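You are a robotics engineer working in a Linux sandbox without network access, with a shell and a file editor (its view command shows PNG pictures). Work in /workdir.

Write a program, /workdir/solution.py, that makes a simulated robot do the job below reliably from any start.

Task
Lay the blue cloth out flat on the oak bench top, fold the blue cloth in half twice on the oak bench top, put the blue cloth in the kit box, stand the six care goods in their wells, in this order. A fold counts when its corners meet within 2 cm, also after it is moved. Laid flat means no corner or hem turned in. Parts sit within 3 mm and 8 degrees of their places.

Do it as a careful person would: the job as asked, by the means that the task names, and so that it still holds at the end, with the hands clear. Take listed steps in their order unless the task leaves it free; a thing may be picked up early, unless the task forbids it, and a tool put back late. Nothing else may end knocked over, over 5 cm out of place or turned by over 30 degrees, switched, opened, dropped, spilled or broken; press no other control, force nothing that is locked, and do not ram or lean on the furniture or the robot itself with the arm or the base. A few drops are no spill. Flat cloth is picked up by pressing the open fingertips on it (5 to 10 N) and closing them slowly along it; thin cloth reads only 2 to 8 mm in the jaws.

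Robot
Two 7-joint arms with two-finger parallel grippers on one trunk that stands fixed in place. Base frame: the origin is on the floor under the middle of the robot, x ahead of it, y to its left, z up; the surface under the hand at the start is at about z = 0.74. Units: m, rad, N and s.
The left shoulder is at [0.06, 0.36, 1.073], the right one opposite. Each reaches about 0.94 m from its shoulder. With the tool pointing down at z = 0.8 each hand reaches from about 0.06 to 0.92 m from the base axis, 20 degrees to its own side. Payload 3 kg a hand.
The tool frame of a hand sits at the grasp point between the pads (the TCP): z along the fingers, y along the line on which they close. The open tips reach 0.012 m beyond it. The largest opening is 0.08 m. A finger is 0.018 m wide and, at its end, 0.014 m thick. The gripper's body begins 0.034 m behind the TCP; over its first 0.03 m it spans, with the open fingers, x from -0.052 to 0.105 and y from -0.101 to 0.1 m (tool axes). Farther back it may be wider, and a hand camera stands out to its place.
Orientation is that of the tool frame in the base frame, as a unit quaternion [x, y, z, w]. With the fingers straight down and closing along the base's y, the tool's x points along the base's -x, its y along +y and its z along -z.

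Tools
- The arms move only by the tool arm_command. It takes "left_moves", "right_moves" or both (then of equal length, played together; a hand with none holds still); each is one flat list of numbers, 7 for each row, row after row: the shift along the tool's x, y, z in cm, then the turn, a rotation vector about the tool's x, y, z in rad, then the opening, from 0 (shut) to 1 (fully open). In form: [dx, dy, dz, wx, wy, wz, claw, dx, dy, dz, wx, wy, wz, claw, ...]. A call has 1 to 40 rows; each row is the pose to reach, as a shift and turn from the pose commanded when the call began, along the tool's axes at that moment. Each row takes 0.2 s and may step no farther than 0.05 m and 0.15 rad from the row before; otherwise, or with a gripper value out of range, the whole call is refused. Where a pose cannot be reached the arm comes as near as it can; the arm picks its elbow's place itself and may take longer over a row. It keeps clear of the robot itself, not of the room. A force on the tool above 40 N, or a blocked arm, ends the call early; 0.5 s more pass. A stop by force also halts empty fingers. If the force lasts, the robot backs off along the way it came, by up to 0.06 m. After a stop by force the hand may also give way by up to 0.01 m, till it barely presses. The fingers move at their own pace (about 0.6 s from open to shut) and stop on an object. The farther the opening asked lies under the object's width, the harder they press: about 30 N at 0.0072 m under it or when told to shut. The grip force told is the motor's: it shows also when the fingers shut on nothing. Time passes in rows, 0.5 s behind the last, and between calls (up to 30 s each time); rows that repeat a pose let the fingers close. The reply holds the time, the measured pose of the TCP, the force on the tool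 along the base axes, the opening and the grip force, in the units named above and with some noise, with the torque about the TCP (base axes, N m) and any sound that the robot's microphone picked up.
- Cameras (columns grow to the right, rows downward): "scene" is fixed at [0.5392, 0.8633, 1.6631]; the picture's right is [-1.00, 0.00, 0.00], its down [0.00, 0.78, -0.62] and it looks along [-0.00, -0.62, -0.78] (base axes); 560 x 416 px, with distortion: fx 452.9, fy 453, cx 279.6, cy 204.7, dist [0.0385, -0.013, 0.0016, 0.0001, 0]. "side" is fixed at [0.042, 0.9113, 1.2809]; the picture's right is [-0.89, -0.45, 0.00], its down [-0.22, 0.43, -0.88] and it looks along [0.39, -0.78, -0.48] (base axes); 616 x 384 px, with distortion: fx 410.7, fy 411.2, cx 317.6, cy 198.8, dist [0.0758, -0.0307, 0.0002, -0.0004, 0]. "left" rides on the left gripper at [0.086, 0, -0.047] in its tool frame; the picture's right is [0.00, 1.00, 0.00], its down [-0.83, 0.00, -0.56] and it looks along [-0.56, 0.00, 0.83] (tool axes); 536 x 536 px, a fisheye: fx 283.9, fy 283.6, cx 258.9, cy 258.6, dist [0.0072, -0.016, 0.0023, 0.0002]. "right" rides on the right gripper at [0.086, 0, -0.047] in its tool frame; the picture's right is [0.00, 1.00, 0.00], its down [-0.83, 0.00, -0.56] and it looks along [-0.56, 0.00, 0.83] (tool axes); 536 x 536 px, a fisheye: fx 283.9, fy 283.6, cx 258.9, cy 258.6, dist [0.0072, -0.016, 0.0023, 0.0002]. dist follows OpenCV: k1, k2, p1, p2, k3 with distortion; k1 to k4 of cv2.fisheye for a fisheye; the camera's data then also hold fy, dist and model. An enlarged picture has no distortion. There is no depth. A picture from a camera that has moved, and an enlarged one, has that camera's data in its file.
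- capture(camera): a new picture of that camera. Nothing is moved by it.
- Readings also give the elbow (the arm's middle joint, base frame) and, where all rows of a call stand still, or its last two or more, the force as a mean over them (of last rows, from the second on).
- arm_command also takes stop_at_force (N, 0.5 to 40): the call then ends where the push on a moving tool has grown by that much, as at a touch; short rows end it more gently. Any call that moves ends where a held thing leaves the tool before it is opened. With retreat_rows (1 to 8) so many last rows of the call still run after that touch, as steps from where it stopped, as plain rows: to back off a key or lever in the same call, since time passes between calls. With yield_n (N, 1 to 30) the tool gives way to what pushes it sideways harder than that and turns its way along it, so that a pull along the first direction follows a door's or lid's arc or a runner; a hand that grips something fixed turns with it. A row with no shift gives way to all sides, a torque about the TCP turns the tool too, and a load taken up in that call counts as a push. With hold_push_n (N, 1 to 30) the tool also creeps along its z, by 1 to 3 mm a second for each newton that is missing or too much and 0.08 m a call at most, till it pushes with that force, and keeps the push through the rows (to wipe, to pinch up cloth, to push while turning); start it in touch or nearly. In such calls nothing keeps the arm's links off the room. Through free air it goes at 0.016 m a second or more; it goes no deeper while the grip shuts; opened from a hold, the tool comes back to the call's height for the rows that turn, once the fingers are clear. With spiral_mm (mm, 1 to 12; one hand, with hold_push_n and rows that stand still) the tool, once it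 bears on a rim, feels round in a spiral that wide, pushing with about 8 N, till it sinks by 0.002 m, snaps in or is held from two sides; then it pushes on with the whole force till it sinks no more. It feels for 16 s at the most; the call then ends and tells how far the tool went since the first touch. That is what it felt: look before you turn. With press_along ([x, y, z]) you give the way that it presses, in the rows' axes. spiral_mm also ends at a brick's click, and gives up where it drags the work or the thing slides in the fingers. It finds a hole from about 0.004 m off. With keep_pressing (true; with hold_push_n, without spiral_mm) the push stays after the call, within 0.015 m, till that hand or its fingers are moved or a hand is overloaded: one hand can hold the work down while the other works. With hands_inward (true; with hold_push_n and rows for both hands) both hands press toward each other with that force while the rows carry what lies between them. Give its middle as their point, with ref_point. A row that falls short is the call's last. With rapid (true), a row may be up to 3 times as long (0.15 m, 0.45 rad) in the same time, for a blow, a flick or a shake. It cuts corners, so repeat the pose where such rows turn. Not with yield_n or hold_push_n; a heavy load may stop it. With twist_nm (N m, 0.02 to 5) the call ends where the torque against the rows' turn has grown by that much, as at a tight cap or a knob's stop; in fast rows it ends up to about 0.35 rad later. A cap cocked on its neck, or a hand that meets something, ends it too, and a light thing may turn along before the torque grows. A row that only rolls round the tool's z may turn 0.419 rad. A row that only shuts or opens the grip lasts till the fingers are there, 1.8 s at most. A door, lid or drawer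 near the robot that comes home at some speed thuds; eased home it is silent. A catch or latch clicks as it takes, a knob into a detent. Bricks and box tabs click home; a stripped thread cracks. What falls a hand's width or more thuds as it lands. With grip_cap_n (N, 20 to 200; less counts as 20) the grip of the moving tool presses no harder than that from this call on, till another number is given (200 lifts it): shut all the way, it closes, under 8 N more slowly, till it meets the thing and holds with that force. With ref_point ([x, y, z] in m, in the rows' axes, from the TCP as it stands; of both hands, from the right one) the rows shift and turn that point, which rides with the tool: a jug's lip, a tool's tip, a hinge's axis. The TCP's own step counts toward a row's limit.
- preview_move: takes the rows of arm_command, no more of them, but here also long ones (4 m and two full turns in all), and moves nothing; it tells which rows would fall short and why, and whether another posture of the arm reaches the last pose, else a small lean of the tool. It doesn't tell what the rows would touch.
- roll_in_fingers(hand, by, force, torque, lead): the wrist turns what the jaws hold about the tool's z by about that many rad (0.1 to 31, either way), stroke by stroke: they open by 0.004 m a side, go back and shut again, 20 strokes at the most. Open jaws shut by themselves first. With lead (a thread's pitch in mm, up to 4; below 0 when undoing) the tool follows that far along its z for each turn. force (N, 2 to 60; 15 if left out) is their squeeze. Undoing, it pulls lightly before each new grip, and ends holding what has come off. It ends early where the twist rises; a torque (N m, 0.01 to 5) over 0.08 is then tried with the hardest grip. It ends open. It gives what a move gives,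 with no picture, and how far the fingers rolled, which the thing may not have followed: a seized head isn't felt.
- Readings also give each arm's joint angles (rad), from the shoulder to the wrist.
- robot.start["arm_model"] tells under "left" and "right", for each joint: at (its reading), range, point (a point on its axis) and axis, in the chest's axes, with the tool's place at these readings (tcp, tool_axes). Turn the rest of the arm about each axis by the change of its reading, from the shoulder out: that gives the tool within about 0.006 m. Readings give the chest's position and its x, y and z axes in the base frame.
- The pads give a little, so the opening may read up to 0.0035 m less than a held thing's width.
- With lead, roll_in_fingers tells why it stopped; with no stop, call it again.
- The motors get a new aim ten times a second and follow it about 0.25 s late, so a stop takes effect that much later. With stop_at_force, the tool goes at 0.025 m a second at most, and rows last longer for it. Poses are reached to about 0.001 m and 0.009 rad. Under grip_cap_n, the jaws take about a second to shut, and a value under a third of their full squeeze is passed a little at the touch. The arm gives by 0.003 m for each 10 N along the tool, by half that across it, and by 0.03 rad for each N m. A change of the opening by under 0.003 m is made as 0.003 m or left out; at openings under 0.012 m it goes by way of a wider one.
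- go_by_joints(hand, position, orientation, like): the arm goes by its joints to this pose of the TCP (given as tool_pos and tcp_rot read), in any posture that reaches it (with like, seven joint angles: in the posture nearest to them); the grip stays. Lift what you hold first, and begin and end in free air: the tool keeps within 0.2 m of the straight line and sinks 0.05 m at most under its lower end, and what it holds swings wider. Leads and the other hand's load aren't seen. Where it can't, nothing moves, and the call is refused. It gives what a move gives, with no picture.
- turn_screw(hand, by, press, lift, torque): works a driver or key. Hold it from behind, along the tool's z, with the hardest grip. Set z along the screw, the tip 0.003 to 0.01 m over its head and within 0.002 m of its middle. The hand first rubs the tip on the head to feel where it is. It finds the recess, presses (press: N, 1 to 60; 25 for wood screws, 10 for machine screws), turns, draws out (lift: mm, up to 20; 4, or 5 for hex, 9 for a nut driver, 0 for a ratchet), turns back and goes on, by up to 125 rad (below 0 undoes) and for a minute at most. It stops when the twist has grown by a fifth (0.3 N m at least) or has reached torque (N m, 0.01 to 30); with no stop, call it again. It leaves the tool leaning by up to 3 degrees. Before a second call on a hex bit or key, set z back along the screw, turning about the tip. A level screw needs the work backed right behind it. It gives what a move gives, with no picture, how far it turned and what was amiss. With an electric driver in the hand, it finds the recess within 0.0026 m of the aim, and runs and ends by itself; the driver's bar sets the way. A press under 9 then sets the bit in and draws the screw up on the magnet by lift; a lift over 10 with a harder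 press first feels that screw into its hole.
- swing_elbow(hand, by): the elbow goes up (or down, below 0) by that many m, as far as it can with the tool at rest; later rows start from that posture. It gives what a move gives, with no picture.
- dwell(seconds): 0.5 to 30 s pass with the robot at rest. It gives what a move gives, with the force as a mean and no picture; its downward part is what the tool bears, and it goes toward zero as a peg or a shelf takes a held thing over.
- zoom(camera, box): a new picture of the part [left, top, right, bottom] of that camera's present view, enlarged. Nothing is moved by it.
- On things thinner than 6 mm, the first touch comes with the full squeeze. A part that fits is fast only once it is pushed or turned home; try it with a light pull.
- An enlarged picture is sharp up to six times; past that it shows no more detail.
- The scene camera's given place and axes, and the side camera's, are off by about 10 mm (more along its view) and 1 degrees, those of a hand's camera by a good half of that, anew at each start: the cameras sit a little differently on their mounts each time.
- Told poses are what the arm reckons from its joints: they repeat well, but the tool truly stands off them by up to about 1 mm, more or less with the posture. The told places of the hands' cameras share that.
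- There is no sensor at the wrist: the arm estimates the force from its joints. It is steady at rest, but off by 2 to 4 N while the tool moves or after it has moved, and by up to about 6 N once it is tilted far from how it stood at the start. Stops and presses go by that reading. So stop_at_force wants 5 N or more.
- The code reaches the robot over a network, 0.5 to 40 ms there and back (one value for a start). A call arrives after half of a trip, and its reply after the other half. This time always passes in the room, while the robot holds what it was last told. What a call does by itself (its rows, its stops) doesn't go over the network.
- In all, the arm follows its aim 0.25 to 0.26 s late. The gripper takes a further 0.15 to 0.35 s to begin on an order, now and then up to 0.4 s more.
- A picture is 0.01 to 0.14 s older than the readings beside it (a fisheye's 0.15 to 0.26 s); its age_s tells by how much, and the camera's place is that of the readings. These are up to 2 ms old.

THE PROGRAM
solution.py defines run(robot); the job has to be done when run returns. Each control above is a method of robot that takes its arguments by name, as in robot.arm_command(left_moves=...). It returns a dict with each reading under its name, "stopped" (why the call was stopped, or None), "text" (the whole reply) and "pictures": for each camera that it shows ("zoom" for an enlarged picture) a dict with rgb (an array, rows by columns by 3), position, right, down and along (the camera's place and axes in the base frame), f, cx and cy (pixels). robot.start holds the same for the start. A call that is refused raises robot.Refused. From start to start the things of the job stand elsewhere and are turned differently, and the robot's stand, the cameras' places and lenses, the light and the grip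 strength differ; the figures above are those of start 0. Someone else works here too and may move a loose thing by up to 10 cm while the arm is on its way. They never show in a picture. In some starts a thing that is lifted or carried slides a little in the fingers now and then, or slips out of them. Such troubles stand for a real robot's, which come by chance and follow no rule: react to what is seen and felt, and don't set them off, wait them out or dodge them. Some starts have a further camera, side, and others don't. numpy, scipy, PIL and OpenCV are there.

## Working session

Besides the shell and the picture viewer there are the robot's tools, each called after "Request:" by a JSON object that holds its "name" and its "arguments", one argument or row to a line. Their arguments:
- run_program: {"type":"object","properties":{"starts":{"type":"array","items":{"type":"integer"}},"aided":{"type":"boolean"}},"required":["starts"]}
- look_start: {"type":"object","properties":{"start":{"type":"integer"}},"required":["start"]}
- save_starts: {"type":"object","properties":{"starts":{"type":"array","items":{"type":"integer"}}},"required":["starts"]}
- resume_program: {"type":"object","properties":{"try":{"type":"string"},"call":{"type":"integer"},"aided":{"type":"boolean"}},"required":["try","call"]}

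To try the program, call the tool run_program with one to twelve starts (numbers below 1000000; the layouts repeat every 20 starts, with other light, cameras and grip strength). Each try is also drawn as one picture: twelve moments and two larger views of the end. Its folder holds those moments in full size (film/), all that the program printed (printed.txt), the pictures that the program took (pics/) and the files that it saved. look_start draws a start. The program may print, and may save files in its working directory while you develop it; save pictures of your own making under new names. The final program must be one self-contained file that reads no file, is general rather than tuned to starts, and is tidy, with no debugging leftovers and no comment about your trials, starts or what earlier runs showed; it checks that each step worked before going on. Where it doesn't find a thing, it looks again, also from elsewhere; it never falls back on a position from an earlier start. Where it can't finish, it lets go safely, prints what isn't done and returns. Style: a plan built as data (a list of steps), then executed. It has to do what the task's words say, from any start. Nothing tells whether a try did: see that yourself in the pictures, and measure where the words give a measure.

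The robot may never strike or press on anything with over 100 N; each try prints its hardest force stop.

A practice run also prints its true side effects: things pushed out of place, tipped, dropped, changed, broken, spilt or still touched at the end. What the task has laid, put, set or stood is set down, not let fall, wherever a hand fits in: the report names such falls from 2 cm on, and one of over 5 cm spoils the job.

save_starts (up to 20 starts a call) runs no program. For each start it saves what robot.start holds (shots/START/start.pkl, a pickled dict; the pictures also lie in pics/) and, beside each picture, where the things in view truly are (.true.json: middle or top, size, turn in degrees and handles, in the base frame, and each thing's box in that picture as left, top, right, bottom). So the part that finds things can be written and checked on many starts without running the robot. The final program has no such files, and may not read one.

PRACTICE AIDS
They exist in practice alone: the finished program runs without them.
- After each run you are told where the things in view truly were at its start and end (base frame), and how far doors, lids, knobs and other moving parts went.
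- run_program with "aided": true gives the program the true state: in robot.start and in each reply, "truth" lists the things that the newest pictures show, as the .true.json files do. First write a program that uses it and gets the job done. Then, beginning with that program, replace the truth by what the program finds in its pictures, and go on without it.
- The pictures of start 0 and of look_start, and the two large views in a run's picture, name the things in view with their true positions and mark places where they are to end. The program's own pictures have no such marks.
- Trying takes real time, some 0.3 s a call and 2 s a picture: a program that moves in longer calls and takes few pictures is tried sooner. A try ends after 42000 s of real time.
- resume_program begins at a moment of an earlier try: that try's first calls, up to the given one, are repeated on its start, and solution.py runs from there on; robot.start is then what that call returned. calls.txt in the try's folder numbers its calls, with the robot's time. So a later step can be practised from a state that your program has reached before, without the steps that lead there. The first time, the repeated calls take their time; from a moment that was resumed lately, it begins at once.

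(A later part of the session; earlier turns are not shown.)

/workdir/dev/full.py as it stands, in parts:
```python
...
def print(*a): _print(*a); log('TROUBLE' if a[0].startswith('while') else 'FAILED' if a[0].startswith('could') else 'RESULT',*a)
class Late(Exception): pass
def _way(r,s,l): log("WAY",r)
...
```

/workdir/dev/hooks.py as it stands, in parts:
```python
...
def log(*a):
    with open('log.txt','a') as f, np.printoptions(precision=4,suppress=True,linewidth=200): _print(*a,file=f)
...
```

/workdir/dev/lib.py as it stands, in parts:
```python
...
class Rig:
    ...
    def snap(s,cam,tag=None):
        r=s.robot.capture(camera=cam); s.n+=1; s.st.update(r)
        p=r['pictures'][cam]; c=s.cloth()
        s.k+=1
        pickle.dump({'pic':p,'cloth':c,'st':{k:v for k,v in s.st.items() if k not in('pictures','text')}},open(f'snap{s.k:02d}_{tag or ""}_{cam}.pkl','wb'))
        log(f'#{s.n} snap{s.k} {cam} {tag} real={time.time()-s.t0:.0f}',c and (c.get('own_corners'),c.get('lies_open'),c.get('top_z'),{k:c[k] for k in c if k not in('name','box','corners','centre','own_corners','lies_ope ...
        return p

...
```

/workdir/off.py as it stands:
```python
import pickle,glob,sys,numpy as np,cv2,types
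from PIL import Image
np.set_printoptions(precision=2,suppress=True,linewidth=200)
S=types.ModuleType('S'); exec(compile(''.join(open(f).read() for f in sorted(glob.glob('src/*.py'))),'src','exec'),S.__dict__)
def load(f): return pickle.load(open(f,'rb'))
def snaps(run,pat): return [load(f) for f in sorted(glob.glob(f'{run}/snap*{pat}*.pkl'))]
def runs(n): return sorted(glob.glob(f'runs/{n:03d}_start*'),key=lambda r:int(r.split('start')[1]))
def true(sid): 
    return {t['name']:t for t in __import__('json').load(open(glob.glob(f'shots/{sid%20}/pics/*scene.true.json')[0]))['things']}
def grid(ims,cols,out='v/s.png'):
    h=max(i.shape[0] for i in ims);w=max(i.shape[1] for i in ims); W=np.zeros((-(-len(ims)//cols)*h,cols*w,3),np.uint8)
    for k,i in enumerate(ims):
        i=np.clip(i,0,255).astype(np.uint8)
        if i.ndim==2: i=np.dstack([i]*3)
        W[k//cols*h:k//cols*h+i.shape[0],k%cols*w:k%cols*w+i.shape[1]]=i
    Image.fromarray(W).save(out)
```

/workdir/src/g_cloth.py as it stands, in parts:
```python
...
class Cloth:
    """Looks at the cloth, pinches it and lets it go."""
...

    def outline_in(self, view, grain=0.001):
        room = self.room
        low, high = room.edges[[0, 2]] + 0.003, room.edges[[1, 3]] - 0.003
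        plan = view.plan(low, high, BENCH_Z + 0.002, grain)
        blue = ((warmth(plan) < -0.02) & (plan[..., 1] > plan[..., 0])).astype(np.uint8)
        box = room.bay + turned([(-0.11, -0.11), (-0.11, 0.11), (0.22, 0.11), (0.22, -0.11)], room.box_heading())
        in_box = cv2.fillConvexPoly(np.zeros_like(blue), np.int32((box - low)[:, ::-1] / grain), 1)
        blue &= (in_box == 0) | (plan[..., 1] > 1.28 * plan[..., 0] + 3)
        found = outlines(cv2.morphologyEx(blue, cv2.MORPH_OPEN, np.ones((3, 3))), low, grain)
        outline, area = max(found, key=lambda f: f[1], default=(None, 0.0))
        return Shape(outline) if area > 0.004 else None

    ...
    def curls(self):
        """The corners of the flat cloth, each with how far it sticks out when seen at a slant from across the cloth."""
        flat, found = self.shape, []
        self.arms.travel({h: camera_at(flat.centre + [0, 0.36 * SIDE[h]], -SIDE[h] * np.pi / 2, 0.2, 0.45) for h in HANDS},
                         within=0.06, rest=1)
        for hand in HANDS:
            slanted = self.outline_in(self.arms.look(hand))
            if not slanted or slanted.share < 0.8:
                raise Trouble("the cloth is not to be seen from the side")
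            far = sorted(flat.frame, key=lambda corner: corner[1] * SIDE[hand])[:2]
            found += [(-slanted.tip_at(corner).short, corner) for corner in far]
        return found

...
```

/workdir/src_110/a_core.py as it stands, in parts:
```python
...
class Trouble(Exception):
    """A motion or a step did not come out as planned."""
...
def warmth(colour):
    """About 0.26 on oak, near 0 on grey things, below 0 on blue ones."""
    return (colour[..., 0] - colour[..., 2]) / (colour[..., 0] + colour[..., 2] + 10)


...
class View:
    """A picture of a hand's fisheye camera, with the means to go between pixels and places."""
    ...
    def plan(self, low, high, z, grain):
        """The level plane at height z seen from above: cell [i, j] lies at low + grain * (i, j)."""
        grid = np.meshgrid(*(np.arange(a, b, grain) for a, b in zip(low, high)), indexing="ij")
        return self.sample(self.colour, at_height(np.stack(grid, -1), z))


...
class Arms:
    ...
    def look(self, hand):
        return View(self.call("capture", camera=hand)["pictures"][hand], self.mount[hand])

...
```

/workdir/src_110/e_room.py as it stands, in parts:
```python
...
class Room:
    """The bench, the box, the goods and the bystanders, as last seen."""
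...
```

```bash
cd /workdir; grep -n 'snap\|STEP fold' runs/117_start172/log.txt | grep -A3 'STEP fold' | head -8 | cut -c1-200; grep -A7 -m1 'STEP fold the cloth in half call' runs/117_start172/log.txt | cut -c1-420; cat src/f_goods.py
```

```text
196:STEP fold the cloth in half call 155
198:#157 snap34 left see_fold-cloth-half ([[0.502, 0.279, 0.741], [0.491, -0.006, 0.744], [0.775, -0.016, 0.746], [0.785, 0.268, 0.743]], 0.98, 0.747)
206:#163 snap35 left see_lay-cloth-flat ([[0.502, 0.279, 0.741], [0.491, -0.006, 0.744], [0.775, -0.016, 0.746], [0.785, 0.268, 0.743]], 0.98, 0.747)
218:#173 snap36 left see_lay-cloth-flat ([[0.507, 0.285, 0.741], [0.495, -0.002, 0.743], [0.779, -0.011, 0.746], [0.792, 0.273, 0.742]], 0.99, 0.746)
--
231:STEP fold the cloth in half call 182
233:#184 snap38 left see_fold-cloth-half ([[0.508, 0.285, 0.741], [0.495, -0.002, 0.743], [0.78, -0.011, 0.745], [0.792, 0.273, 0.742]], 0.99, 0.746)
242:#191 snap39 left see_lay-cloth-flat ([[0.508, 0.285, 0.741], [0.495, -0.002, 0.743], [0.78, -0.011, 0.745], [0.792, 0.273, 0.742]], 0.99, 0.746)
STEP fold the cloth in half call 155
#156  n=12  real=646 clk=279.6 L=[0.6388, 0.3939, 0.935, -1.5679, 0.0049, -0.4522] F=[0.3, -0.2, -2.0] o=0.0799 g=0.1 e=0.421 q3=0.377 R=[0.6383, -0.1303, 0.9357, 1.5751, -0.0038, 0.4478] F=[0.7, -0.6, -1.9] o=0.0799 g=0.1 e=-0.3461 q3=0.442
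#157 snap34 left see_fold-cloth-half ([[0.502, 0.279, 0.741], [0.491, -0.006, 0.744], [0.775, -0.016, 0.746], [0.785, 0.268, 0.743]], 0.98, 0.747)
FAILED could not fold the cloth in half: the cloth is not to be seen from the side
#158  n=1  real=648 clk=280.4 L=[0.6389, 0.3937, 0.9645, -1.5693, 0.0032, -0.4505] F=[0.2, -0.1, -2.5] o=0.0799 g=0.1 e=0.415 q3=0.377
#159  n=1  real=648 clk=281.2 R=[0.6389, -0.1312, 0.9659, 1.5722, -0.0003, 0.4478] F=[1.7, -0.3, -2.2] o=0.0799 g=0.0 e=-0.346 q3=0.443
#160  n=1  real=649 clk=281.9 L=[0.6392, 0.394, 0.9951, -1.5693, 0.0032, -0.4505] F=[0.4, -0.7, -1.5] o=0.0799 g=0.1 e=0.4089 q3=0.377
#161  n=1  real=649 clk=282.6 R=[0.6386, -0.1315, 0.9951, 1.5708, 0.0, 0.4481] F=[1.5, -0.7, -1.8] o=0.0799 g=0.1 e=-0.345 q3=0.445

# ---------------------------------------------------------------- handling the goods

HOVER_Z = 0.88
OVER_GOODS_Z = 0.822
GENTLY = 0.025                  # m a row, with a good in the fingers
PITCHES = (0, -0.1, -0.2, -0.32, -0.45, -0.56, 0.15, 0.3, 0.45, 0.56)
YAWS = np.arange(-2.5, 2.51, 0.2)       # from the middle of the wrist's range

# span: of the good between the fingers; height: of the TCP over the floor; across: from the yaw to a lying good's axis
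Hold = namedtuple("Hold", "good span height pitch across", defaults=(None,))


def standing_holds(good):
    """On the body, yet high enough for the fingertips to clear the box."""
    return [Hold(good, good.width, max(0.035, good.height - 0.030) + 0.007 * abs(pitch), pitch) for pitch in PITCHES]


def lying_holds(good):
    """By the sides, or by the ends."""
    return [Hold(good, good.height if quarter % 2 else good.width, max(good.width / 2, 0.0145) + 0.004 * abs(pitch),
                 pitch, quarter * np.pi / 2)
            for quarter, pitch in product(range(4), (0, -0.2, 0.2, -0.4, 0.35, -0.55, 0.45, -0.7))]


def raising_holds(good):
    """A slanting hold on a lying good, and the same hold once the good stands: the hand leans as far as it can."""
    height = min(good.width / 2 + 0.009, 0.025)
    lying = np.arctan2(0.034, 0.052) + np.arcsin((height - 0.0015) / np.hypot(0.034, 0.052))
    upright = np.pi / 2 - lying - 0.05
    from_foot = max(0.105 * np.sin(upright) - 0.034 * np.cos(upright) + 0.003, 0.035)
    return Hold(good, good.width, height, -lying, 0.0), Hold(good, good.width, from_foot, upright)


def pose_for(hold, xy, floor, yaw):
    yaw = wrap(yaw, middle_yaw("right", xy))
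    return pitched(xy, floor + hold.height, yaw, hold.pitch, min(hold.span + 0.016, FULL_GAP))


def comes_down_to(pose):
    return in_reach("right", pose) and in_reach("right", pose._replace(z=CLEAR_Z))


class Goods:
    """Picks the care goods up with the right hand and sets them down again."""

    def __init__(self, arms, room):
        self.arms, self.room = arms, room
        self.hold = None            # how the last good was gripped
        self.missed = []            # the poses in which a grip has failed since then

    def misses_like(self, pose):
        return sum(norm(np.subtract(pose, other)[:6] * [12, 12, 0, 0.5, 1, 1]) < 0.17 for other in self.missed)

    def best_pose(self, options, xy, floor, axis=UP):
        """Of these holds and yaws for a good at xy, the roomiest and plainest: its pose, the hold and the room."""
        middle, posts = middle_yaw("right", xy), self.room.posts(but=options[0][0].good)
        posts = posts[(norm(posts[:, :2] - xy) < 0.16) & (np.abs(posts[:, 3] - floor) > 0.001)]
        rated = []
        for hold, yaw in options:
            pose = pose_for(hold, xy, floor, yaw)
            if comes_down_to(pose):
                free = clearance(pose, posts, self.arms.walls)
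                cost = (0.012 * abs(hold.pitch) + 0.001 * abs(pose.yaw - middle + 0.6) + 0.2 * hold.span
                        + 0.004 * self.misses_like(pose) + 0.015 * np.abs(turned(axis[:2], -yaw)).min())
                rated.append((min(free, 0.012) - cost - (free < 0.001), pose, hold, free))
        if not rated:
            raise Trouble(f"no pose reaches the {options[0][0].good.name}")
        return max(rated, key=lambda option: option[0])[1:]

    def any_yaw(self, holds, xy, floor):
        return self.best_pose(list(product(holds, middle_yaw("right", xy) + YAWS)), xy, floor)

    def sight_pose(self, pose):
        """A hovering pose, as the given one is turned, with the camera as nearly over it as can be."""
        hover = pose._replace(z=HOVER_Z)
        ahead = 0.13 * np.tan(max(pitch_of(pose) - 0.1, 0.0))
        offset = rotation_of(hover).apply(CAMERA_ON_TOOL)[:2] + ahead * unit(pose.yaw)
        for share in (1.0, 0.7, 0.4):
            moved = shifted(hover, -share * offset)
            if in_reach("right", moved) and clearance(moved, self.room.bystanders, self.arms.walls) > 0.015:
                return moved
        return hover

    def find(self, good):
        """Looks at the good from close by, aslant and from above, and tells how it stands or lies."""
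        arms, room = self.arms, self.room
        for _ in range(3):
            room.overview(good)
            pose, *_ = self.any_yaw(standing_holds(good), room.goods[good], max(room.floors_at(room.goods[good])))
            arms.reach(pose._replace(z=CLEAR_Z), rest=1)
            aslant = arms.look("right")
            unseen = room.look_for_goods([aslant], [good])
            xy = room.goods[good]
            if not unseen and norm(xy - xy_of(pose)) < 0.03:
                arms.go({"right": [self.sight_pose(shifted(pose, xy - xy_of(pose)))]}, rest=1)
                placement = locate([aslant, arms.look("right")], good, xy, room.floors_at(xy), room.by_box(xy))
                if placement.fit > 0.3:
                    room.goods[good] = middle_of_good(good, placement)[:2]
                    return placement
            self.missed.append(pose)
        raise Trouble(f"the {good.name} was not where it had been seen")

    def hover_over(self, good, placement, pose):
        """Brings the open fingers just over the good; returns the pose, moved to where the good is seen from there."""
        arms = self.arms
        ends = placement.foot[2] + np.array([0, good.height]) * placement.axis[2]
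        over = pose._replace(z=ends.max() + good.width / 2 * norm(placement.axis[:2]) + TIP + 0.014)
        if abs(pose.yaw - arms.pose("right").yaw) > 0.6:
            arms.reach(over, rest=1)
        else:
            arms.go({"right": arms.route("right", over)[1:]}, rest=1)
        seen = fit_level([Silhouette(arms.look("right"), good, middle_of_good(good, placement))], placement)
        along, across = turned((seen.foot - placement.foot)[:2], -pose.yaw)
        sure = 1.0 if stands(placement) else 0.5
        if seen.fit < 0.6 * sure * placement.fit or np.hypot(along * sure, across) > 0.01:
            raise Trouble(f"the {good.name} was not where it had been seen")
        return shifted(pose, turned((0.7 * along * sure ** 2, 0.7 * across), pose.yaw))

    def grip(self, placement, pose, hold):
        arms = self.arms
        self.missed.append(pose)
        pose = self.hover_over(hold.good, placement, pose)
        if stands(placement):
            arms.go({"right": [pose]}, step=0.012, rest=1)
        elif self.lower(pose, arms.pose("right").z) > max(0.006, 0.4 * hold.good.width):
            raise Trouble(f"the fingers do not fit round the {hold.good.name}")
        else:
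            arms.move({"right": [pose._replace(z=max(pose.z, arms.pose("right").z + 0.002))]})
        arms.set_gap(["right"], 0.0)
        self.hold = hold
        self.check_hold()
        self.missed = []
        self.lift_away()

    def lift_away(self):
        """Lifts the held good over the others and takes it in from the bench's edge."""
        over = self.arms.pose("right")._replace(z=OVER_GOODS_Z + max(self.hold.height, 0.035))
        inside = over._replace(x=max(over.x, self.room.edges[0] + 0.13), z=CLEAR_Z)
        self.arms.go({"right": [over, inside if in_reach("right", inside) else over._replace(z=CLEAR_Z)]}, step=GENTLY)
        self.check_hold()

    def pick(self, good, placement):
        """Picks the good up as it stands or lies; one that leans, by its sides and nearer its upper end."""
        middle, slope = middle_of_good(good, placement), placement.axis[2]
        if stands(placement):
            pose, hold, free = self.any_yaw(standing_holds(good), middle[:2], placement.foot[2])
        else:
            point = middle + 0.3 * good.height * slope * placement.axis
            holds = [hold for hold in lying_holds(good) if abs(slope) < 0.2 or hold.span == good.width]
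            options = [(hold, heading(placement.axis) - hold.across + askew) for hold in holds
                       for askew in ((0, -0.2, 0.2, -0.4, 0.4) if hold.span == good.width else (0,))]
            pose, hold, free = self.best_pose(options, point[:2], self.room.floor_under(good, point), placement.axis)
        if free < (0.001 if stands(placement) else -0.004):
            raise Trouble(f"there is no room round the {good.name}")
        self.grip(placement, pose, hold)

    def is_holding(self):
        arms = self.arms
        return self.hold and arms.asked_gap["right"] == 0 and -0.007 < arms.gap("right") - self.hold.span < 0.004

    def check_hold(self):
        if not self.is_holding():
            raise Trouble(f"the {self.hold.good.name} is not in the fingers")

    def lower(self, pose, from_z):
        """Lowers the hand towards the pose until something touches; returns how high above the pose that was."""
        arms = self.arms
        arms.go({"right": [pose._replace(z=from_z)]}, step=GENTLY, rest=1)
        arms.go({"right": [pose._replace(z=from_z)]})
        arms.move({"right": [pose._replace(z=pose.z - 0.001)]}, step=0.0025, rest=1, stop_at_force=6)
        return arms.pose("right").z - pose.z

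    def release(self):
        arms, hold = self.arms, self.hold
        pose = arms.pose("right")._replace(gap=min(hold.span + 0.016, FULL_GAP))
        if self.room.clearance(pose, but=hold.good) < 0.003:
            pose = pose._replace(gap=hold.span + 0.009)
        arms.set_gap(["right"], pose.gap)
        arms.go({"right": [pose._replace(z=pose.z + 0.04)]}, step=0.015)
        arms.go({"right": [pose._replace(z=CLEAR_Z)]})
        self.room.goods[hold.good] = xy_of(pose)

    def set_down(self, pose):
        """Carries the held good there, lowers it onto the bench and lets go."""
        pose = pose._replace(z=pose.z - 0.002, gap=0.0)
        self.arms.reach(pose._replace(z=CLEAR_Z), step=GENTLY)
        self.check_hold()
        if self.lower(pose, pose.z + 0.04) > 0.008:
            self.lower(pose, self.arms.pose("right").z + 0.002)
        self.check_hold()
        self.release()

    def set_aside(self):
        """Sets the held good down beside the box, out of the cloth's way."""
        room = self.room
        spots = np.array(list(product(np.arange(room.edges[0] + 0.05, room.edges[1] - 0.12, 0.01),
                                      np.arange(room.edges[2] + 0.13, room.bay[1] + 0.02, 0.01))))
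        xy = self.freest(spots[(norm(spots - room.bay) > 0.15) & (np.abs(norm(spots - SHOULDER["right"][:2]) - 0.55) < 0.19)])
        self.set_down(self.any_yaw([self.hold], xy, BENCH_Z)[0])

    def freest(self, spots):
        """Of these spots, one with room round it."""
        room = self.room
        if not len(spots):
            raise Trouble("there is no free spot in reach")
        posts = room.posts(but=self.hold.good)
        free = (norm(spots[:, None] - posts[:, :2]) - posts[:, 2] + 0.04 * (posts[:, 3] <= BOX_TOP_Z)).min(1)
        return spots[np.argmax(np.minimum(free, 0.10) + 0.3 * np.minimum(spots[:, 0] - room.edges[0], 0.10)
                               + 0.1 * np.minimum(norm(spots - room.bay), 0.22)
                               - 0.02 * norm(spots - room.wells[self.hold.good]))]

    def set_in_the_open(self, yaws):
        """Sets the held good down left of the box, far out, where the hand can lean most; yaws are from the way out."""
        room, shoulder = self.room, SHOULDER["right"][:2]
        for radius in (0.76, 0.72, 0.68, 0.62, 0.55):
            spots = [xy for xy in shoulder + radius * unit(np.arange(0.3, 0.95, 0.05)).T
                     if room.edges[0] + 0.1 < xy[0] < room.edges[1] - 0.15 and xy[1] > room.bay[1]
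                     and room.beyond_box(xy) > 0.12]
            if spots:
                xy = self.freest(np.array(spots))
                options = [(self.hold, yaw) for yaw in heading(xy - shoulder) + np.array(yaws)
                           if comes_down_to(pose_for(self.hold, xy, BENCH_Z, yaw))]
                if options:
                    return self.set_down(self.best_pose(options[:2], xy, BENCH_Z)[0])
        raise Trouble("there is no free spot in reach")

    def raise_up(self, good, placement):
        """Stands a fallen good up; if it does not lie right for that, only lays it down so that it does."""
        lying, upright = raising_holds(good)
        xy = (placement.foot + upright.height * placement.axis)[:2]
        pose = pose_for(lying, xy, BENCH_Z, heading(placement.axis))
        outward = unit(heading(xy - SHOULDER["right"][:2]))
        if (not self.room.by_box(xy) and placement.axis[:2] @ outward < -0.5 and comes_down_to(pose)
                and self.room.clearance(pose, but=good) > 0.001 and self.misses_like(pose) < 2):
            self.grip(placement, pose, lying)
            self.hold = upright
            self.set_in_the_open((0, -0.4, 0.4))
        else:
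            self.pick(good, placement)
            self.set_in_the_open([np.pi + turn - self.hold.across for turn in (-0.5, -0.65, -0.15)])

    def aim_at_well(self, good):
        """Looks at the well and at the good in the fingers; returns the pose that seats the good."""
        arms, room = self.arms, self.room
        for attempt in range(4):
            pose = self.any_yaw([self.hold], room.wells[good], WELL_FLOOR_Z)[0]._replace(gap=0.0)
            arms.reach(self.sight_pose(pose)._replace(z=CLEAR_Z + 0.08 * (attempt % 2)), step=GENTLY, rest=1)
            self.check_hold()
            view, foot = arms.look("right"), arms.pose("right")[:3] - self.hold.height * UP
            moved, held = room.follow_box(view), fit_slide(view, good, foot)
            if held.fit < 0.55:
                raise Trouble(f"the {good.name} has shifted in the fingers")
            if moved is not None and moved < 0.01 and attempt % 2 == 0:
                return shifted(pose, room.wells[good] - xy_of(pose), max(foot[2] - held.foot[2] - 0.003, 0.0))
        raise Trouble(f"the well of the {good.name} is not to be seen")

    def seat(self, good):
        """Stands the held good in its well, feeling for it if the foot meets the rim."""
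        arms = self.arms
        pose = self.aim_at_well(good)
        if self.room.clearance(pose._replace(gap=good.width + 0.009), but=good) < 0.0005:
            raise Trouble(f"there is no room round the well of the {good.name}")
        arms.go({"right": [pose._replace(z=CLEAR_Z)]}, step=GENTLY)
        bottom = pose.z - 0.001
        self.lower(pose._replace(z=bottom), bottom + INSERT_Z - WELL_FLOOR_Z + 0.026)
        for attempt in range(5):
            self.check_hold()
            here = arms.pose("right")
            if here.z - bottom < 0.009:
                self.release()
                self.room.seated.add(good)
                return
            if here.z - bottom < 0.024 and attempt % 2 == 0:
                down = rotation_of(here).inv().apply(-UP)
                arms.move({"right": [here]}, rest=1, hold_push_n=10, spiral_mm=4, press_along=[float(v) for v in down])
            else:
                self.lower(here._replace(z=bottom), here.z + 0.002)
        raise Trouble(f"the {good.name} did not go into its well")

    def clear_away(self, good):
        """Sets the good aside if it is in the cloth's way."""
        room = self.room
        if good not in room.goods or self.hold and self.hold.good == good:
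            room.overview(good)
        if room.in_cloths_way(room.goods[good]):
            self.pick(good, self.find(good))
            self.set_aside()

    def stand_in_well(self, good):
        room = self.room
        for _ in range(5):
            if good in room.seated:
                return
            placement = self.find(good)
            if not stands(placement):
                self.raise_up(good, placement)
            elif norm(room.goods[good] - room.wells[good]) < 0.007 and placement.foot[2] < INSERT_Z - 0.008:
                room.seated.add(good)
            else:
                self.pick(good, placement)
                return self.seat(good)
        raise Trouble(f"the {good.name} does not stay upright")

    def check_all(self):
        """Looks into the box once more, from two sides: no well may be empty and no good elsewhere."""
        room = self.room
        middle = room.wells_middle()
        views = [room.look_down(middle + [shift, 0], 0.0, 0.28) for shift in (0.03, -0.11)]
        empty = [find_wells(view, middle - 0.12, middle + 0.12)[:, :2] for view in views]
        for good, well in room.wells.items():
            xy = find_good(views, good, room.edges)
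            if all((norm(wells - well) < 0.006).any() for wells in empty) or xy is not None and norm(xy - well) > 0.04:
                room.seated.discard(good)
        if len(room.seated) < len(GOODS):
            raise Trouble("not every good stands in its well")

    def let_go(self):
        """Rises, and sets what the fingers hold down on the bench: beside the box, else wherever the hand is."""
        arms = self.arms
        if arms.asked_gap["right"] == 0 and arms.pose("right").z < 0.81 and self.missed:
            arms.set_gap(["right"], self.missed[-1].gap)
        arms.move({"right": [arms.pose("right")._replace(z=max(arms.pose("right").z, CLEAR_Z))]}, step=GENTLY)
        for put_down in (self.set_aside, self.set_down_here):
            if self.hold and arms.asked_gap["right"] == 0 and arms.gap("right") > 0.005:
                with suppress(Trouble):
                    put_down()

    def set_down_here(self):
        self.lower(self.arms.pose("right")._replace(z=BENCH_Z + self.hold.height), CLEAR_Z)
        self.release()
```

```bash
cd /workdir; cat > t70.py <<'EOF'
from off import *
d=load(glob.glob('runs/117_start172/snap034*')[0]); v=S.View(d['pic'],d['mount'])
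room=S.Room(None); room.edges=np.array([0.4418,1.1397,-0.592,0.6095]); room.bay=np.array([.7058,-.1694]); room.wells={0:room.bay+[0,-.145]}
C=S.Cloth(None,room); s=C.outline_in(v); print(s.share, s.frame)
p=v.plan([.4,-.4],[.95,.45],.742,.001); p=np.ascontiguousarray(np.clip(p,0,255).astype(np.uint8))
cv2.polylines(p,[np.int32((s.points-[.4,-.4])[:,::-1]*1000)],True,(255,0,0),1)
grid([d['pic']['rgb'],p],2)
EOF
python3 t70.py
```

```text
0.7021584350291162 [[0.5  0.04]
 [0.77 0.03]
 [0.78 0.27]
 [0.51 0.28]]
```

View /workdir/v/s.png

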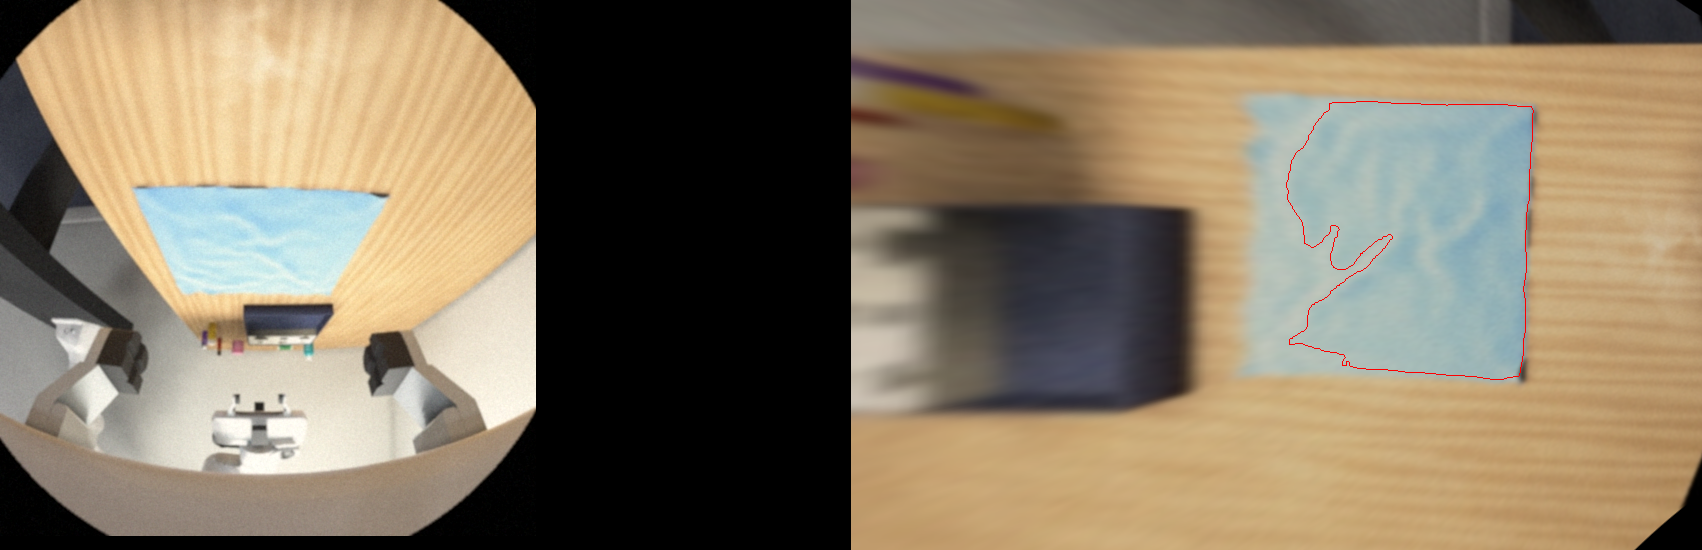

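```bash
cd /workdir; python3 - <<'EOF'
p='/workdir/src/g_cloth.py'; s=open(p).read()
s=s.replace('''    def outline_in(self, view, grain=0.001):''','''    def outline_in(self, view, warmest=-0.02, grain=0.001):''')
s=s.replace("(warmth(plan) < -0.02) & (plan[..., 1] > plan[..., 0])","(warmth(plan) < warmest) & (plan[..., 1] > (0.96 - 2 * warmest) * plan[..., 0])")
s=s.replace('''            slanted = self.outline_in(self.arms.look(hand))
            if not slanted or slanted.share < 0.8:
                raise Trouble("the cloth is not to be seen from the side")
''','''            view = self.arms.look(hand)
            seen = (self.outline_in(view, warmest) for warmest in (-0.02, 0.05, 0.11))      # sheen makes it pale
            slanted = next((shape for shape in seen if shape and 0.92 < shape.share < 1.3), flat)
''')
open(p,'w').write(s)
EOF
sed -i 's/class Late(Exception)/class Late(BaseException)/' dev/full.py
cat > t70.py <<'EOF'
from off import *
import re
for r in runs(117):
    L=open(r+'/log.txt').read().split('\n'); v=np.array(list(map(float,re.findall(r'-?\d+\.\d*',[l for l in L if l.startswith('edges')][0]))))
    room=S.Room(None); room.edges=v[:4]; room.bay=v[4:6]; room.wells={0:room.bay+[0,-.145]}; C=S.Cloth(None,room); o=[]
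    for i,l in enumerate(L):
        if l.startswith('STEP fold the cloth in half call') and len(o)<4:
            for m in L[i+2:i+4]:
                if ' snap' in m:
                    d=load(glob.glob(r+'/snap%03d*'%int(re.findall(r'snap(\d+)',m)[0]))[0]); V=S.View(d['pic'],d['mount']); o.append([round(C.outline_in(V,w).share,2) for w in (-.02,.05,.11)])
    print(r[-3:],o)
EOF
python3 t70.py; ./odd.sh 117 230 | grep -v '^172' | head -50
```

```text
169 [[np.float64(0.97), np.float64(0.99), np.float64(1.01)], [np.float64(0.96), np.float64(0.98), np.float64(1.0)], [np.float64(0.97), np.float64(1.0), np.float64(1.02)], [np.float64(0.97), np.float64(0.99), np.float64(1.01)]]
170 [[np.float64(0.97), np.float64(0.99), np.float64(1.01)], [np.float64(0.94), np.float64(0.96), np.float64(0.98)]]
171 [[np.float64(0.96), np.float64(0.98), np.float64(1.0)], [np.float64(0.95), np.float64(0.98), np.float64(1.0)], [np.float64(0.97), np.float64(0.99), np.float64(1.01)], [np.float64(0.96), np.float64(0.99), np.float64(1.01)]]
172 [[np.float64(0.7), np.float64(0.93), np.float64(0.96)], [np.float64(0.73), np.float64(0.94), np.float64(0.98)], [np.float64(0.73), np.float64(0.95), np.float64(0.98)], [np.float64(0.73), np.float64(0.95), np.float64(0.99)]]
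173 [[np.float64(0.97), np.float64(0.99), np.float64(1.01)], [np.float64(0.97), np.float64(1.0), np.float64(1.02)], [np.float64(0.98), np.float64(1.0), np.float64(1.02)], [np.float64(0.96), np.float64(0.99), np.float64(1.01)]]
174 [[np.float64(0.99), np.float64(1.02), np.float64(1.04)], [np.float64(0.84), np.float64(0.9), np.float64(0.93)], [np.float64(0.92), np.float64(0.97), np.float64(0.99)], [np.float64(0.91), np.float64(0.94), np.float64(0.96)]]
175 []
176 [[np.float64(0.96), np.float64(0.98), np.float64(1.0)], [np.float64(0.97), np.float64(0.99), np.float64(1.01)], [np.float64(0.96), np.float64(0.99), np.float64(1.01)], [np.float64(0.96), np.float64(0.98), np.float64(1.0)]]
177 [[np.float64(0.96), np.float64(0.99), np.float64(1.01)], [np.float64(0.96), np.float64(0.98), np.float64(1.0)], [np.float64(0.96), np.float64(0.98), np.float64(1.0)], [np.float64(0.96), np.float64(0.98), np.float64(0.99)]]
178 [[np.float64(0.96), np.float64(0.99), np.float64(1.01)], [np.float64(1.01), np.float64(1.03), np.float64(1.05)], [np.float64(0.98), np.float64(1.01), np.float64(1.03)], [np.float64(1.0), np.float64(1.02), np.float64(1.04)]]
179 [[np.float64(0.94), np.float64(0.96), np.float64(0.98)], [np.float64(0.95), np.float64(0.98), np.float64(1.0)], [np.float64(0.97), np.float64(1.0), np.float64(1.02)], [np.float64(0.97), np.float64(1.0), np.float64(1.02)]]
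180 []
169 #74  n=16   L=[0.45, 0.20, 0.79, -0.83, 0.00, -0.01] F=[0.0, 1.8, -0.7] R=[0.66, 0.19, 0.79, 1.16, 0.18, 0.41] F=[-1.3, 1.0, 0.9] STOP stopped in row 2 (right hand): the arm was blocked
169 #76  n=1   L=[0.45, 0.20, 0.78, -0.84, -0.00, -0.00] F=[0.0, 0.2, -0.2] R=[0.66, 0.19, 0.78, 1.17, 0.17, 0.41] F=[-0.5, -0.1, 0.7] STOP stopped in row 1 (left hand): the arm was blocked (arm near the other arm)
169 #500  n=17 {'hold_push_n': 7}  R=[0.55, -0.23, 0.76, 1.58, 0.00, 0.00] F=[-0.7, -0.5, 1.3] STOP stopped in row 10 (right hand): the held thing left the tool
169 #509  n=17 {'hold_push_n': 7}  L=[0.44, 0.09, 0.75, -0.62, 0.00, -0.01] F=[0.9, 1.0, 1.9] R=[0.58, -0.02, 0.75, 2.13, -0.07, 0.13] F=[-1.5, 0.2, 0.5] STOP stopped in row 10 (left hand): the held thing left the tool
170 #48  n=17 {'hold_push_n': 7}  L=[0.56, 0.15, 0.75, -1.18, 0.05, -0.13] F=[0.6, -0.8, 0.2] R=[0.69, 0.06, 0.75, 1.56, 0.00, 0.15] F=[-1.4, 0.4, 1.9] STOP stopped in row 10 (left hand): the force on the tool passed its limit at 
170 #55  n=10 {'hold_push_n': 6}  L=[0.45, 0.28, 0.75, -2.09, -0.07, -0.13] F=[0.8, -0.9, 0.2] R=[0.46, -0.02, 0.75, 0.65, 0.12, 0.08] F=[-0.4, 0.3, 1.7] STOP stopped in row 4 (left hand): the force on the tool passed its limit at
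170 #56  n=3   L=[0.45, 0.28, 0.75, -2.09, -0.07, -0.13] F=[0.4, -0.9, -1.0] R=[0.46, -0.02, 0.75, 0.65, 0.12, 0.08] F=[-0.3, -0.5, 0.4] STOP stopped in row 1 (left hand): the force on the tool passed its limit at 40 N (the readin
171 #59  n=17 {'hold_push_n': 7}  L=[0.57, 0.12, 0.75, -0.06, 0.00, -0.00] F=[-0.9, 3.4, -2.2] R=[0.42, -0.02, 0.75, 1.29, -0.00, -0.00] F=[-0.6, 0.1, -1.0] STOP stopped in row 8 (right hand): the force on the tool passed its limi
173 TEXT right hand: row 15 (row 15: the arm is stretched; short by 0.00 m and 0.03 rad)
173 #269  n=17 {'hold_push_n': 7}  L=[0.52, 0.43, 0.75, -1.13, 0.06, -0.13] F=[1.6, 0.7, 2.3] R=[0.52, 0.31, 0.75, 1.61, -0.00, 0.30] F=[-0.5, 0.7, 0.9] STOP stopped in row 10 (left hand): the held thing left the tool
174 #65  n=15   L=[0.45, 0.18, 0.79, -0.78, 0.10, -0.10] F=[0.0, -0.7, -0.9] R=[0.65, 0.18, 0.79, 0.91, 0.18, 0.24] F=[1.7, 0.3, -1.5] STOP stopped in row 2 (right hand): the arm was blocked
174 #90  n=17 {'hold_push_n': 7}  L=[0.57, 0.23, 0.75, -0.93, 0.00, -0.00] F=[-0.6, -2.3, 2.2] R=[0.61, 0.05, 0.75, 2.55, 0.0, 0.0] F=[0.5, 1.4, 0.8] STOP stopped in row 10 (right hand): the held thing left the tool
174 #332  n=17 {'hold_push_n': 7}  L=[0.55, 0.12, 0.75, 0.04, -0.00, -0.00] F=[0.0, -1.8, 1.6] R=[0.42, -0.02, 0.75, 1.39, -0.00, -0.00] F=[1.2, 0.1, -0.7] STOP stopped in row 7 (right hand): the force on the tool passed its limit
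174 #347  n=1   L=[0.44, 0.19, 0.75, -0.72, 0.10, -0.09] F=[-1.3, -0.1, 3.9] R=[0.66, 0.19, 0.75, 0.74, 0.22, 0.20] F=[0.3, 1.8, 2.0] STOP stopped in row 1 (left hand): the arm was blocked (arm near the other arm)
174 #477  n=17 {'hold_push_n': 7}  R=[0.59, -0.23, 0.75, 1.71, 0.0, 0.0] F=[0.3, -1.3, 0.0] STOP stopped in row 10 (right hand): the held thing left the tool
174 #486  n=17 {'hold_push_n': 7}  L=[0.44, 0.09, 0.75, -0.50, 0.13, -0.07] F=[-1.0, -1.8, 3.9] R=[0.60, 0.08, 0.75, 3.05, -0.44, 0.03] F=[1.8, 3.1, -1.3] STOP stopped in row 9 (left hand): the held thing left the tool
174 #513  n=17 {'hold_push_n': 7}  L=[0.52, 0.09, 0.75, -0.09, 0.00, 0.00] F=[-1.0, -1.2, 0.5] R=[0.67, -0.03, 0.75, 2.11, -0.07, 0.12] F=[0.8, -0.5, 0.4] STOP stopped in row 8 (right hand): the force on the tool passed its limit 
175 #84  n=12   L=[0.63, 0.06, 0.79, 0.32, 0.00, 0.00] F=[-0.1, 0.3, -0.6] R=[0.49, -0.07, 0.80, 0.31, 0.00, -0.00] F=[0.1, -1.3, 0.1] STOP stopped in row 2 (right hand): the arm was blocked (hand on the other arm)
175 #95  n=17 {'hold_push_n': 7}  L=[0.62, 0.05, 0.75, -2.82, -0.28, -0.09] F=[0.5, -0.2, 1.9] R=[0.52, -0.06, 0.75, 0.98, 0.00, 0.00] F=[0.7, -0.2, 1.1] STOP stopped in row 10 (right hand): the held thing left the tool
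175 #209  n=1   L=[0.63, 0.11, 0.75, -0.11, 0.00, -0.00] F=[0.8, 0.4, 1.7] R=[0.49, 0.00, 0.75, 1.42, 0.02, 0.15] F=[0.5, -1.3, 1.0] STOP stopped in row 1 (left hand): the arm was blocked (arm near the other arm)
175 TEXT right hand: row 17 (row 17: the arm is stretched; short by 0.01 m and 0.08 rad)
175 #284  n=17 {'hold_push_n': 7}  L=[0.48, 0.10, 0.75, 0.26, 0.00, -0.00] F=[0.0, -0.4, 0.6] R=[0.66, 0.03, 0.75, 2.31, -0.20, 0.22] F=[-0.1, -0.5, 2.0] STOP stopped in row 10 (left hand): the held thing left the tool
176 #150  n=17 {'hold_push_n': 7}  L=[0.62, 0.09, 0.75, -2.00, -0.12, -0.26] F=[-0.2, 1.4, 2.5] R=[0.43, 0.08, 0.75, -0.22, 0.44, -0.10] F=[-2.0, 0.0, 1.5] STOP stopped in row 10 (right hand): the held thing left the tool
176 #465  n=17 {'hold_push_n': 7}  R=[0.61, -0.15, 0.75, 0.79, 0.00, 0.00] F=[1.2, -0.2, 0.3] STOP stopped in row 4 (right hand): the force on the tool passed its limit at 40 N (the readings are from after the stop)
176 #495  n=17 {'hold_push_n': 7}  L=[0.43, 0.08, 0.75, -0.49, 0.00, -0.00] F=[-0.1, -0.2, 3.3] R=[0.60, 0.00, 0.75, 2.54, -0.12, 0.08] F=[0.2, 0.9, 2.3] STOP stopped in row 10 (right hand): the held thing left the tool
177 #70  n=17 {'hold_push_n': 7}  L=[0.43, 0.37, 0.75, -1.39, -0.00, 0.00] F=[0.7, -0.9, 0.6] R=[0.55, 0.21, 0.75, 2.85, 0.00, 0.00] F=[1.2, -0.2, 2.3] STOP stopped in row 11 (left hand): the force on the tool passed its limit at 
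177 #91  n=6   L=[0.42, 0.29, 0.75, -0.76, 0.00, -0.00] F=[1.1, 0.3, 5.8] R=[0.42, 0.04, 0.75, 0.90, 0.00, 0.00] F=[-0.2, 1.2, 0.2] STOP stopped in row 3 (left hand): the force on the tool passed its limit at 48 N (the readings ar
177 #311  n=10   L=[0.64, 0.27, 0.92, -0.94, 0.09, -0.02] F=[-0.4, -4.5, 2.0] R=[0.64, -0.02, 0.91, 0.92, 0.26, 0.27] F=[-1.6, 4.1, 1.0] STOP stopped in row 4 (right hand): the arm was blocked (forearm on something outside)
177 #313  n=2   R=[0.64, -0.02, 0.91, 0.92, 0.26, 0.27] F=[-0.3, -2.2, -1.0] STOP stopped in row 2 (right hand): the arm was blocked (forearm on something outside)
177 #315  n=2   R=[0.64, -0.03, 0.92, 0.94, 0.26, 0.28] F=[-1.6, -0.7, -0.2] STOP stopped in row 2 (right hand): the arm was blocked
177 #316 go_by_joints n=0 {'hand': 'right'}  R=[0.64, -0.03, 0.92, 0.93, 0.25, 0.28] F=[0.8, -0.5, -0.6] STOP stopped (right hand): the arm was blocked (forearm on something outside)
177 #317  n=10   L=[0.63, 0.34, 0.98, -0.96, 0.08, -0.01] F=[0.0, 0.1, 1.1] R=[0.64, -0.03, 0.92, 0.96, 0.24, 0.27] F=[1.8, 0.1, -0.8] STOP stopped in row 3 (right hand): the arm was blocked (forearm on something outside)
177 #319  n=2   R=[0.63, -0.03, 0.92, 0.97, 0.24, 0.27] F=[1.6, 0.6, 0.8] STOP stopped in row 2 (right hand): the arm was blocked (forearm on something outside)
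177 #321  n=2   R=[0.63, -0.03, 0.92, 0.97, 0.24, 0.27] F=[0.6, -0.3, -0.5] STOP stopped in row 2 (right hand): the arm was blocked (forearm on something outside)
177 #322 go_by_joints n=0 {'hand': 'right'}  R=[0.63, -0.03, 0.93, 0.97, 0.24, 0.27] F=[1.1, -1.3, 1.0] STOP stopped (right hand): the arm was blocked (forearm on something outside)
177 #323  n=10   L=[0.63, 0.42, 1.01, -0.96, 0.08, -0.00] F=[1.5, -3.4, 1.7] R=[0.63, -0.03, 0.93, 0.99, 0.23, 0.27] F=[-1.3, -1.5, 1.7] STOP stopped in row 3 (right hand): the arm was blocked
177 #325  n=2   R=[0.63, -0.03, 0.93, 0.99, 0.23, 0.27] F=[-0.6, -0.1, -0.8] STOP stopped in row 2 (right hand): the arm was blocked
177 #327  n=1   R=[0.63, -0.02, 0.93, 0.98, 0.23, 0.27] F=[-0.7, -1.9, 0.9] STOP stopped in row 1 (right hand): the arm was blocked
177 #328 go_by_joints n=0 {'hand': 'right'}  R=[0.62, -0.02, 0.94, 0.99, 0.23, 0.28] F=[0.2, -0.4, 0.2] STOP stopped (right hand): the arm was blocked
177 #329  n=12   L=[0.63, 0.5, 1.01, -0.97, 0.08, -0.00] F=[-0.7, -4.3, 1.8] R=[0.62, -0.02, 0.94, 0.99, 0.23, 0.28] F=[0.2, 0.3, 0.0] STOP stopped in row 3 (right hand): the arm was blocked
177 #331  n=1   R=[0.62, -0.02, 0.94, 0.99, 0.23, 0.27] F=[0.0, 0.3, -1.6] STOP stopped in row 1 (right hand): the arm was blocked
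177 #333  n=1   R=[0.62, -0.02, 0.97, 0.99, 0.23, 0.27] F=[-0.2, -0.3, 0.0] STOP stopped in row 1 (right hand): the arm was blocked
177 #334 go_by_joints n=0 {'hand': 'right'}  R=[0.62, -0.02, 0.97, 1.00, 0.23, 0.28] F=[0.5, -3.6, -1.1] STOP stopped (right hand): the arm was blocked (forearm on something outside)
177 #335  n=12   L=[0.63, 0.49, 1.01, -0.96, 0.08, 0.00] F=[1.2, -5.0, 1.3] R=[0.62, -0.02, 0.97, 1.01, 0.23, 0.29] F=[-0.4, 0.8, 0.3] STOP stopped in row 3 (right hand): the arm was blocked (forearm on something outside)
177 #337  n=1   R=[0.62, -0.02, 0.98, 1.00, 0.23, 0.28] F=[0.2, -0.3, -1.3] STOP stopped in row 1 (right hand): the arm was blocked (forearm on something outside)
177 #340 go_by_joints n=0 {'hand': 'right'}  R=[0.61, -0.01, 1.01, 1.01, 0.22, 0.30] F=[0.3, -1.2, -0.8] STOP stopped (right hand): the arm was blocked (forearm on something outside)
177 #341  n=12   L=[0.63, 0.47, 1.01, -1.00, 0.07, 0.03] F=[1.0, -1.5, 0.2] R=[0.61, -0.03, 1.01, 1.05, 0.21, 0.28] F=[0.8, 0.8, -1.8] STOP stopped in row 4 (right hand): the arm was blocked (forearm on something outside)
177 #346 go_by_joints n=0 {'hand': 'right'}  R=[0.61, -0.04, 1.04, 1.01, 0.24, 0.28] F=[0.2, 0.1, -0.1] STOP stopped (right hand): the arm was blocked
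177 #347  n=12   L=[0.63, 0.46, 1.01, -1.01, 0.07, 0.03] F=[0.8, -1.2, 0.4] R=[0.61, -0.04, 1.04, 1.03, 0.24, 0.28] F=[-0.1, -0.3, -0.8] STOP stopped in row 3 (right hand): the arm was blocked (forearm on something outside)
177 #352 go_by_joints n=0 {'hand': 'right'}  R=[0.61, -0.03, 1.04, 1.03, 0.24, 0.29] F=[0.7, 0.0, 0.3] STOP stopped (right hand): the arm was blocked (forearm on something outside)
```

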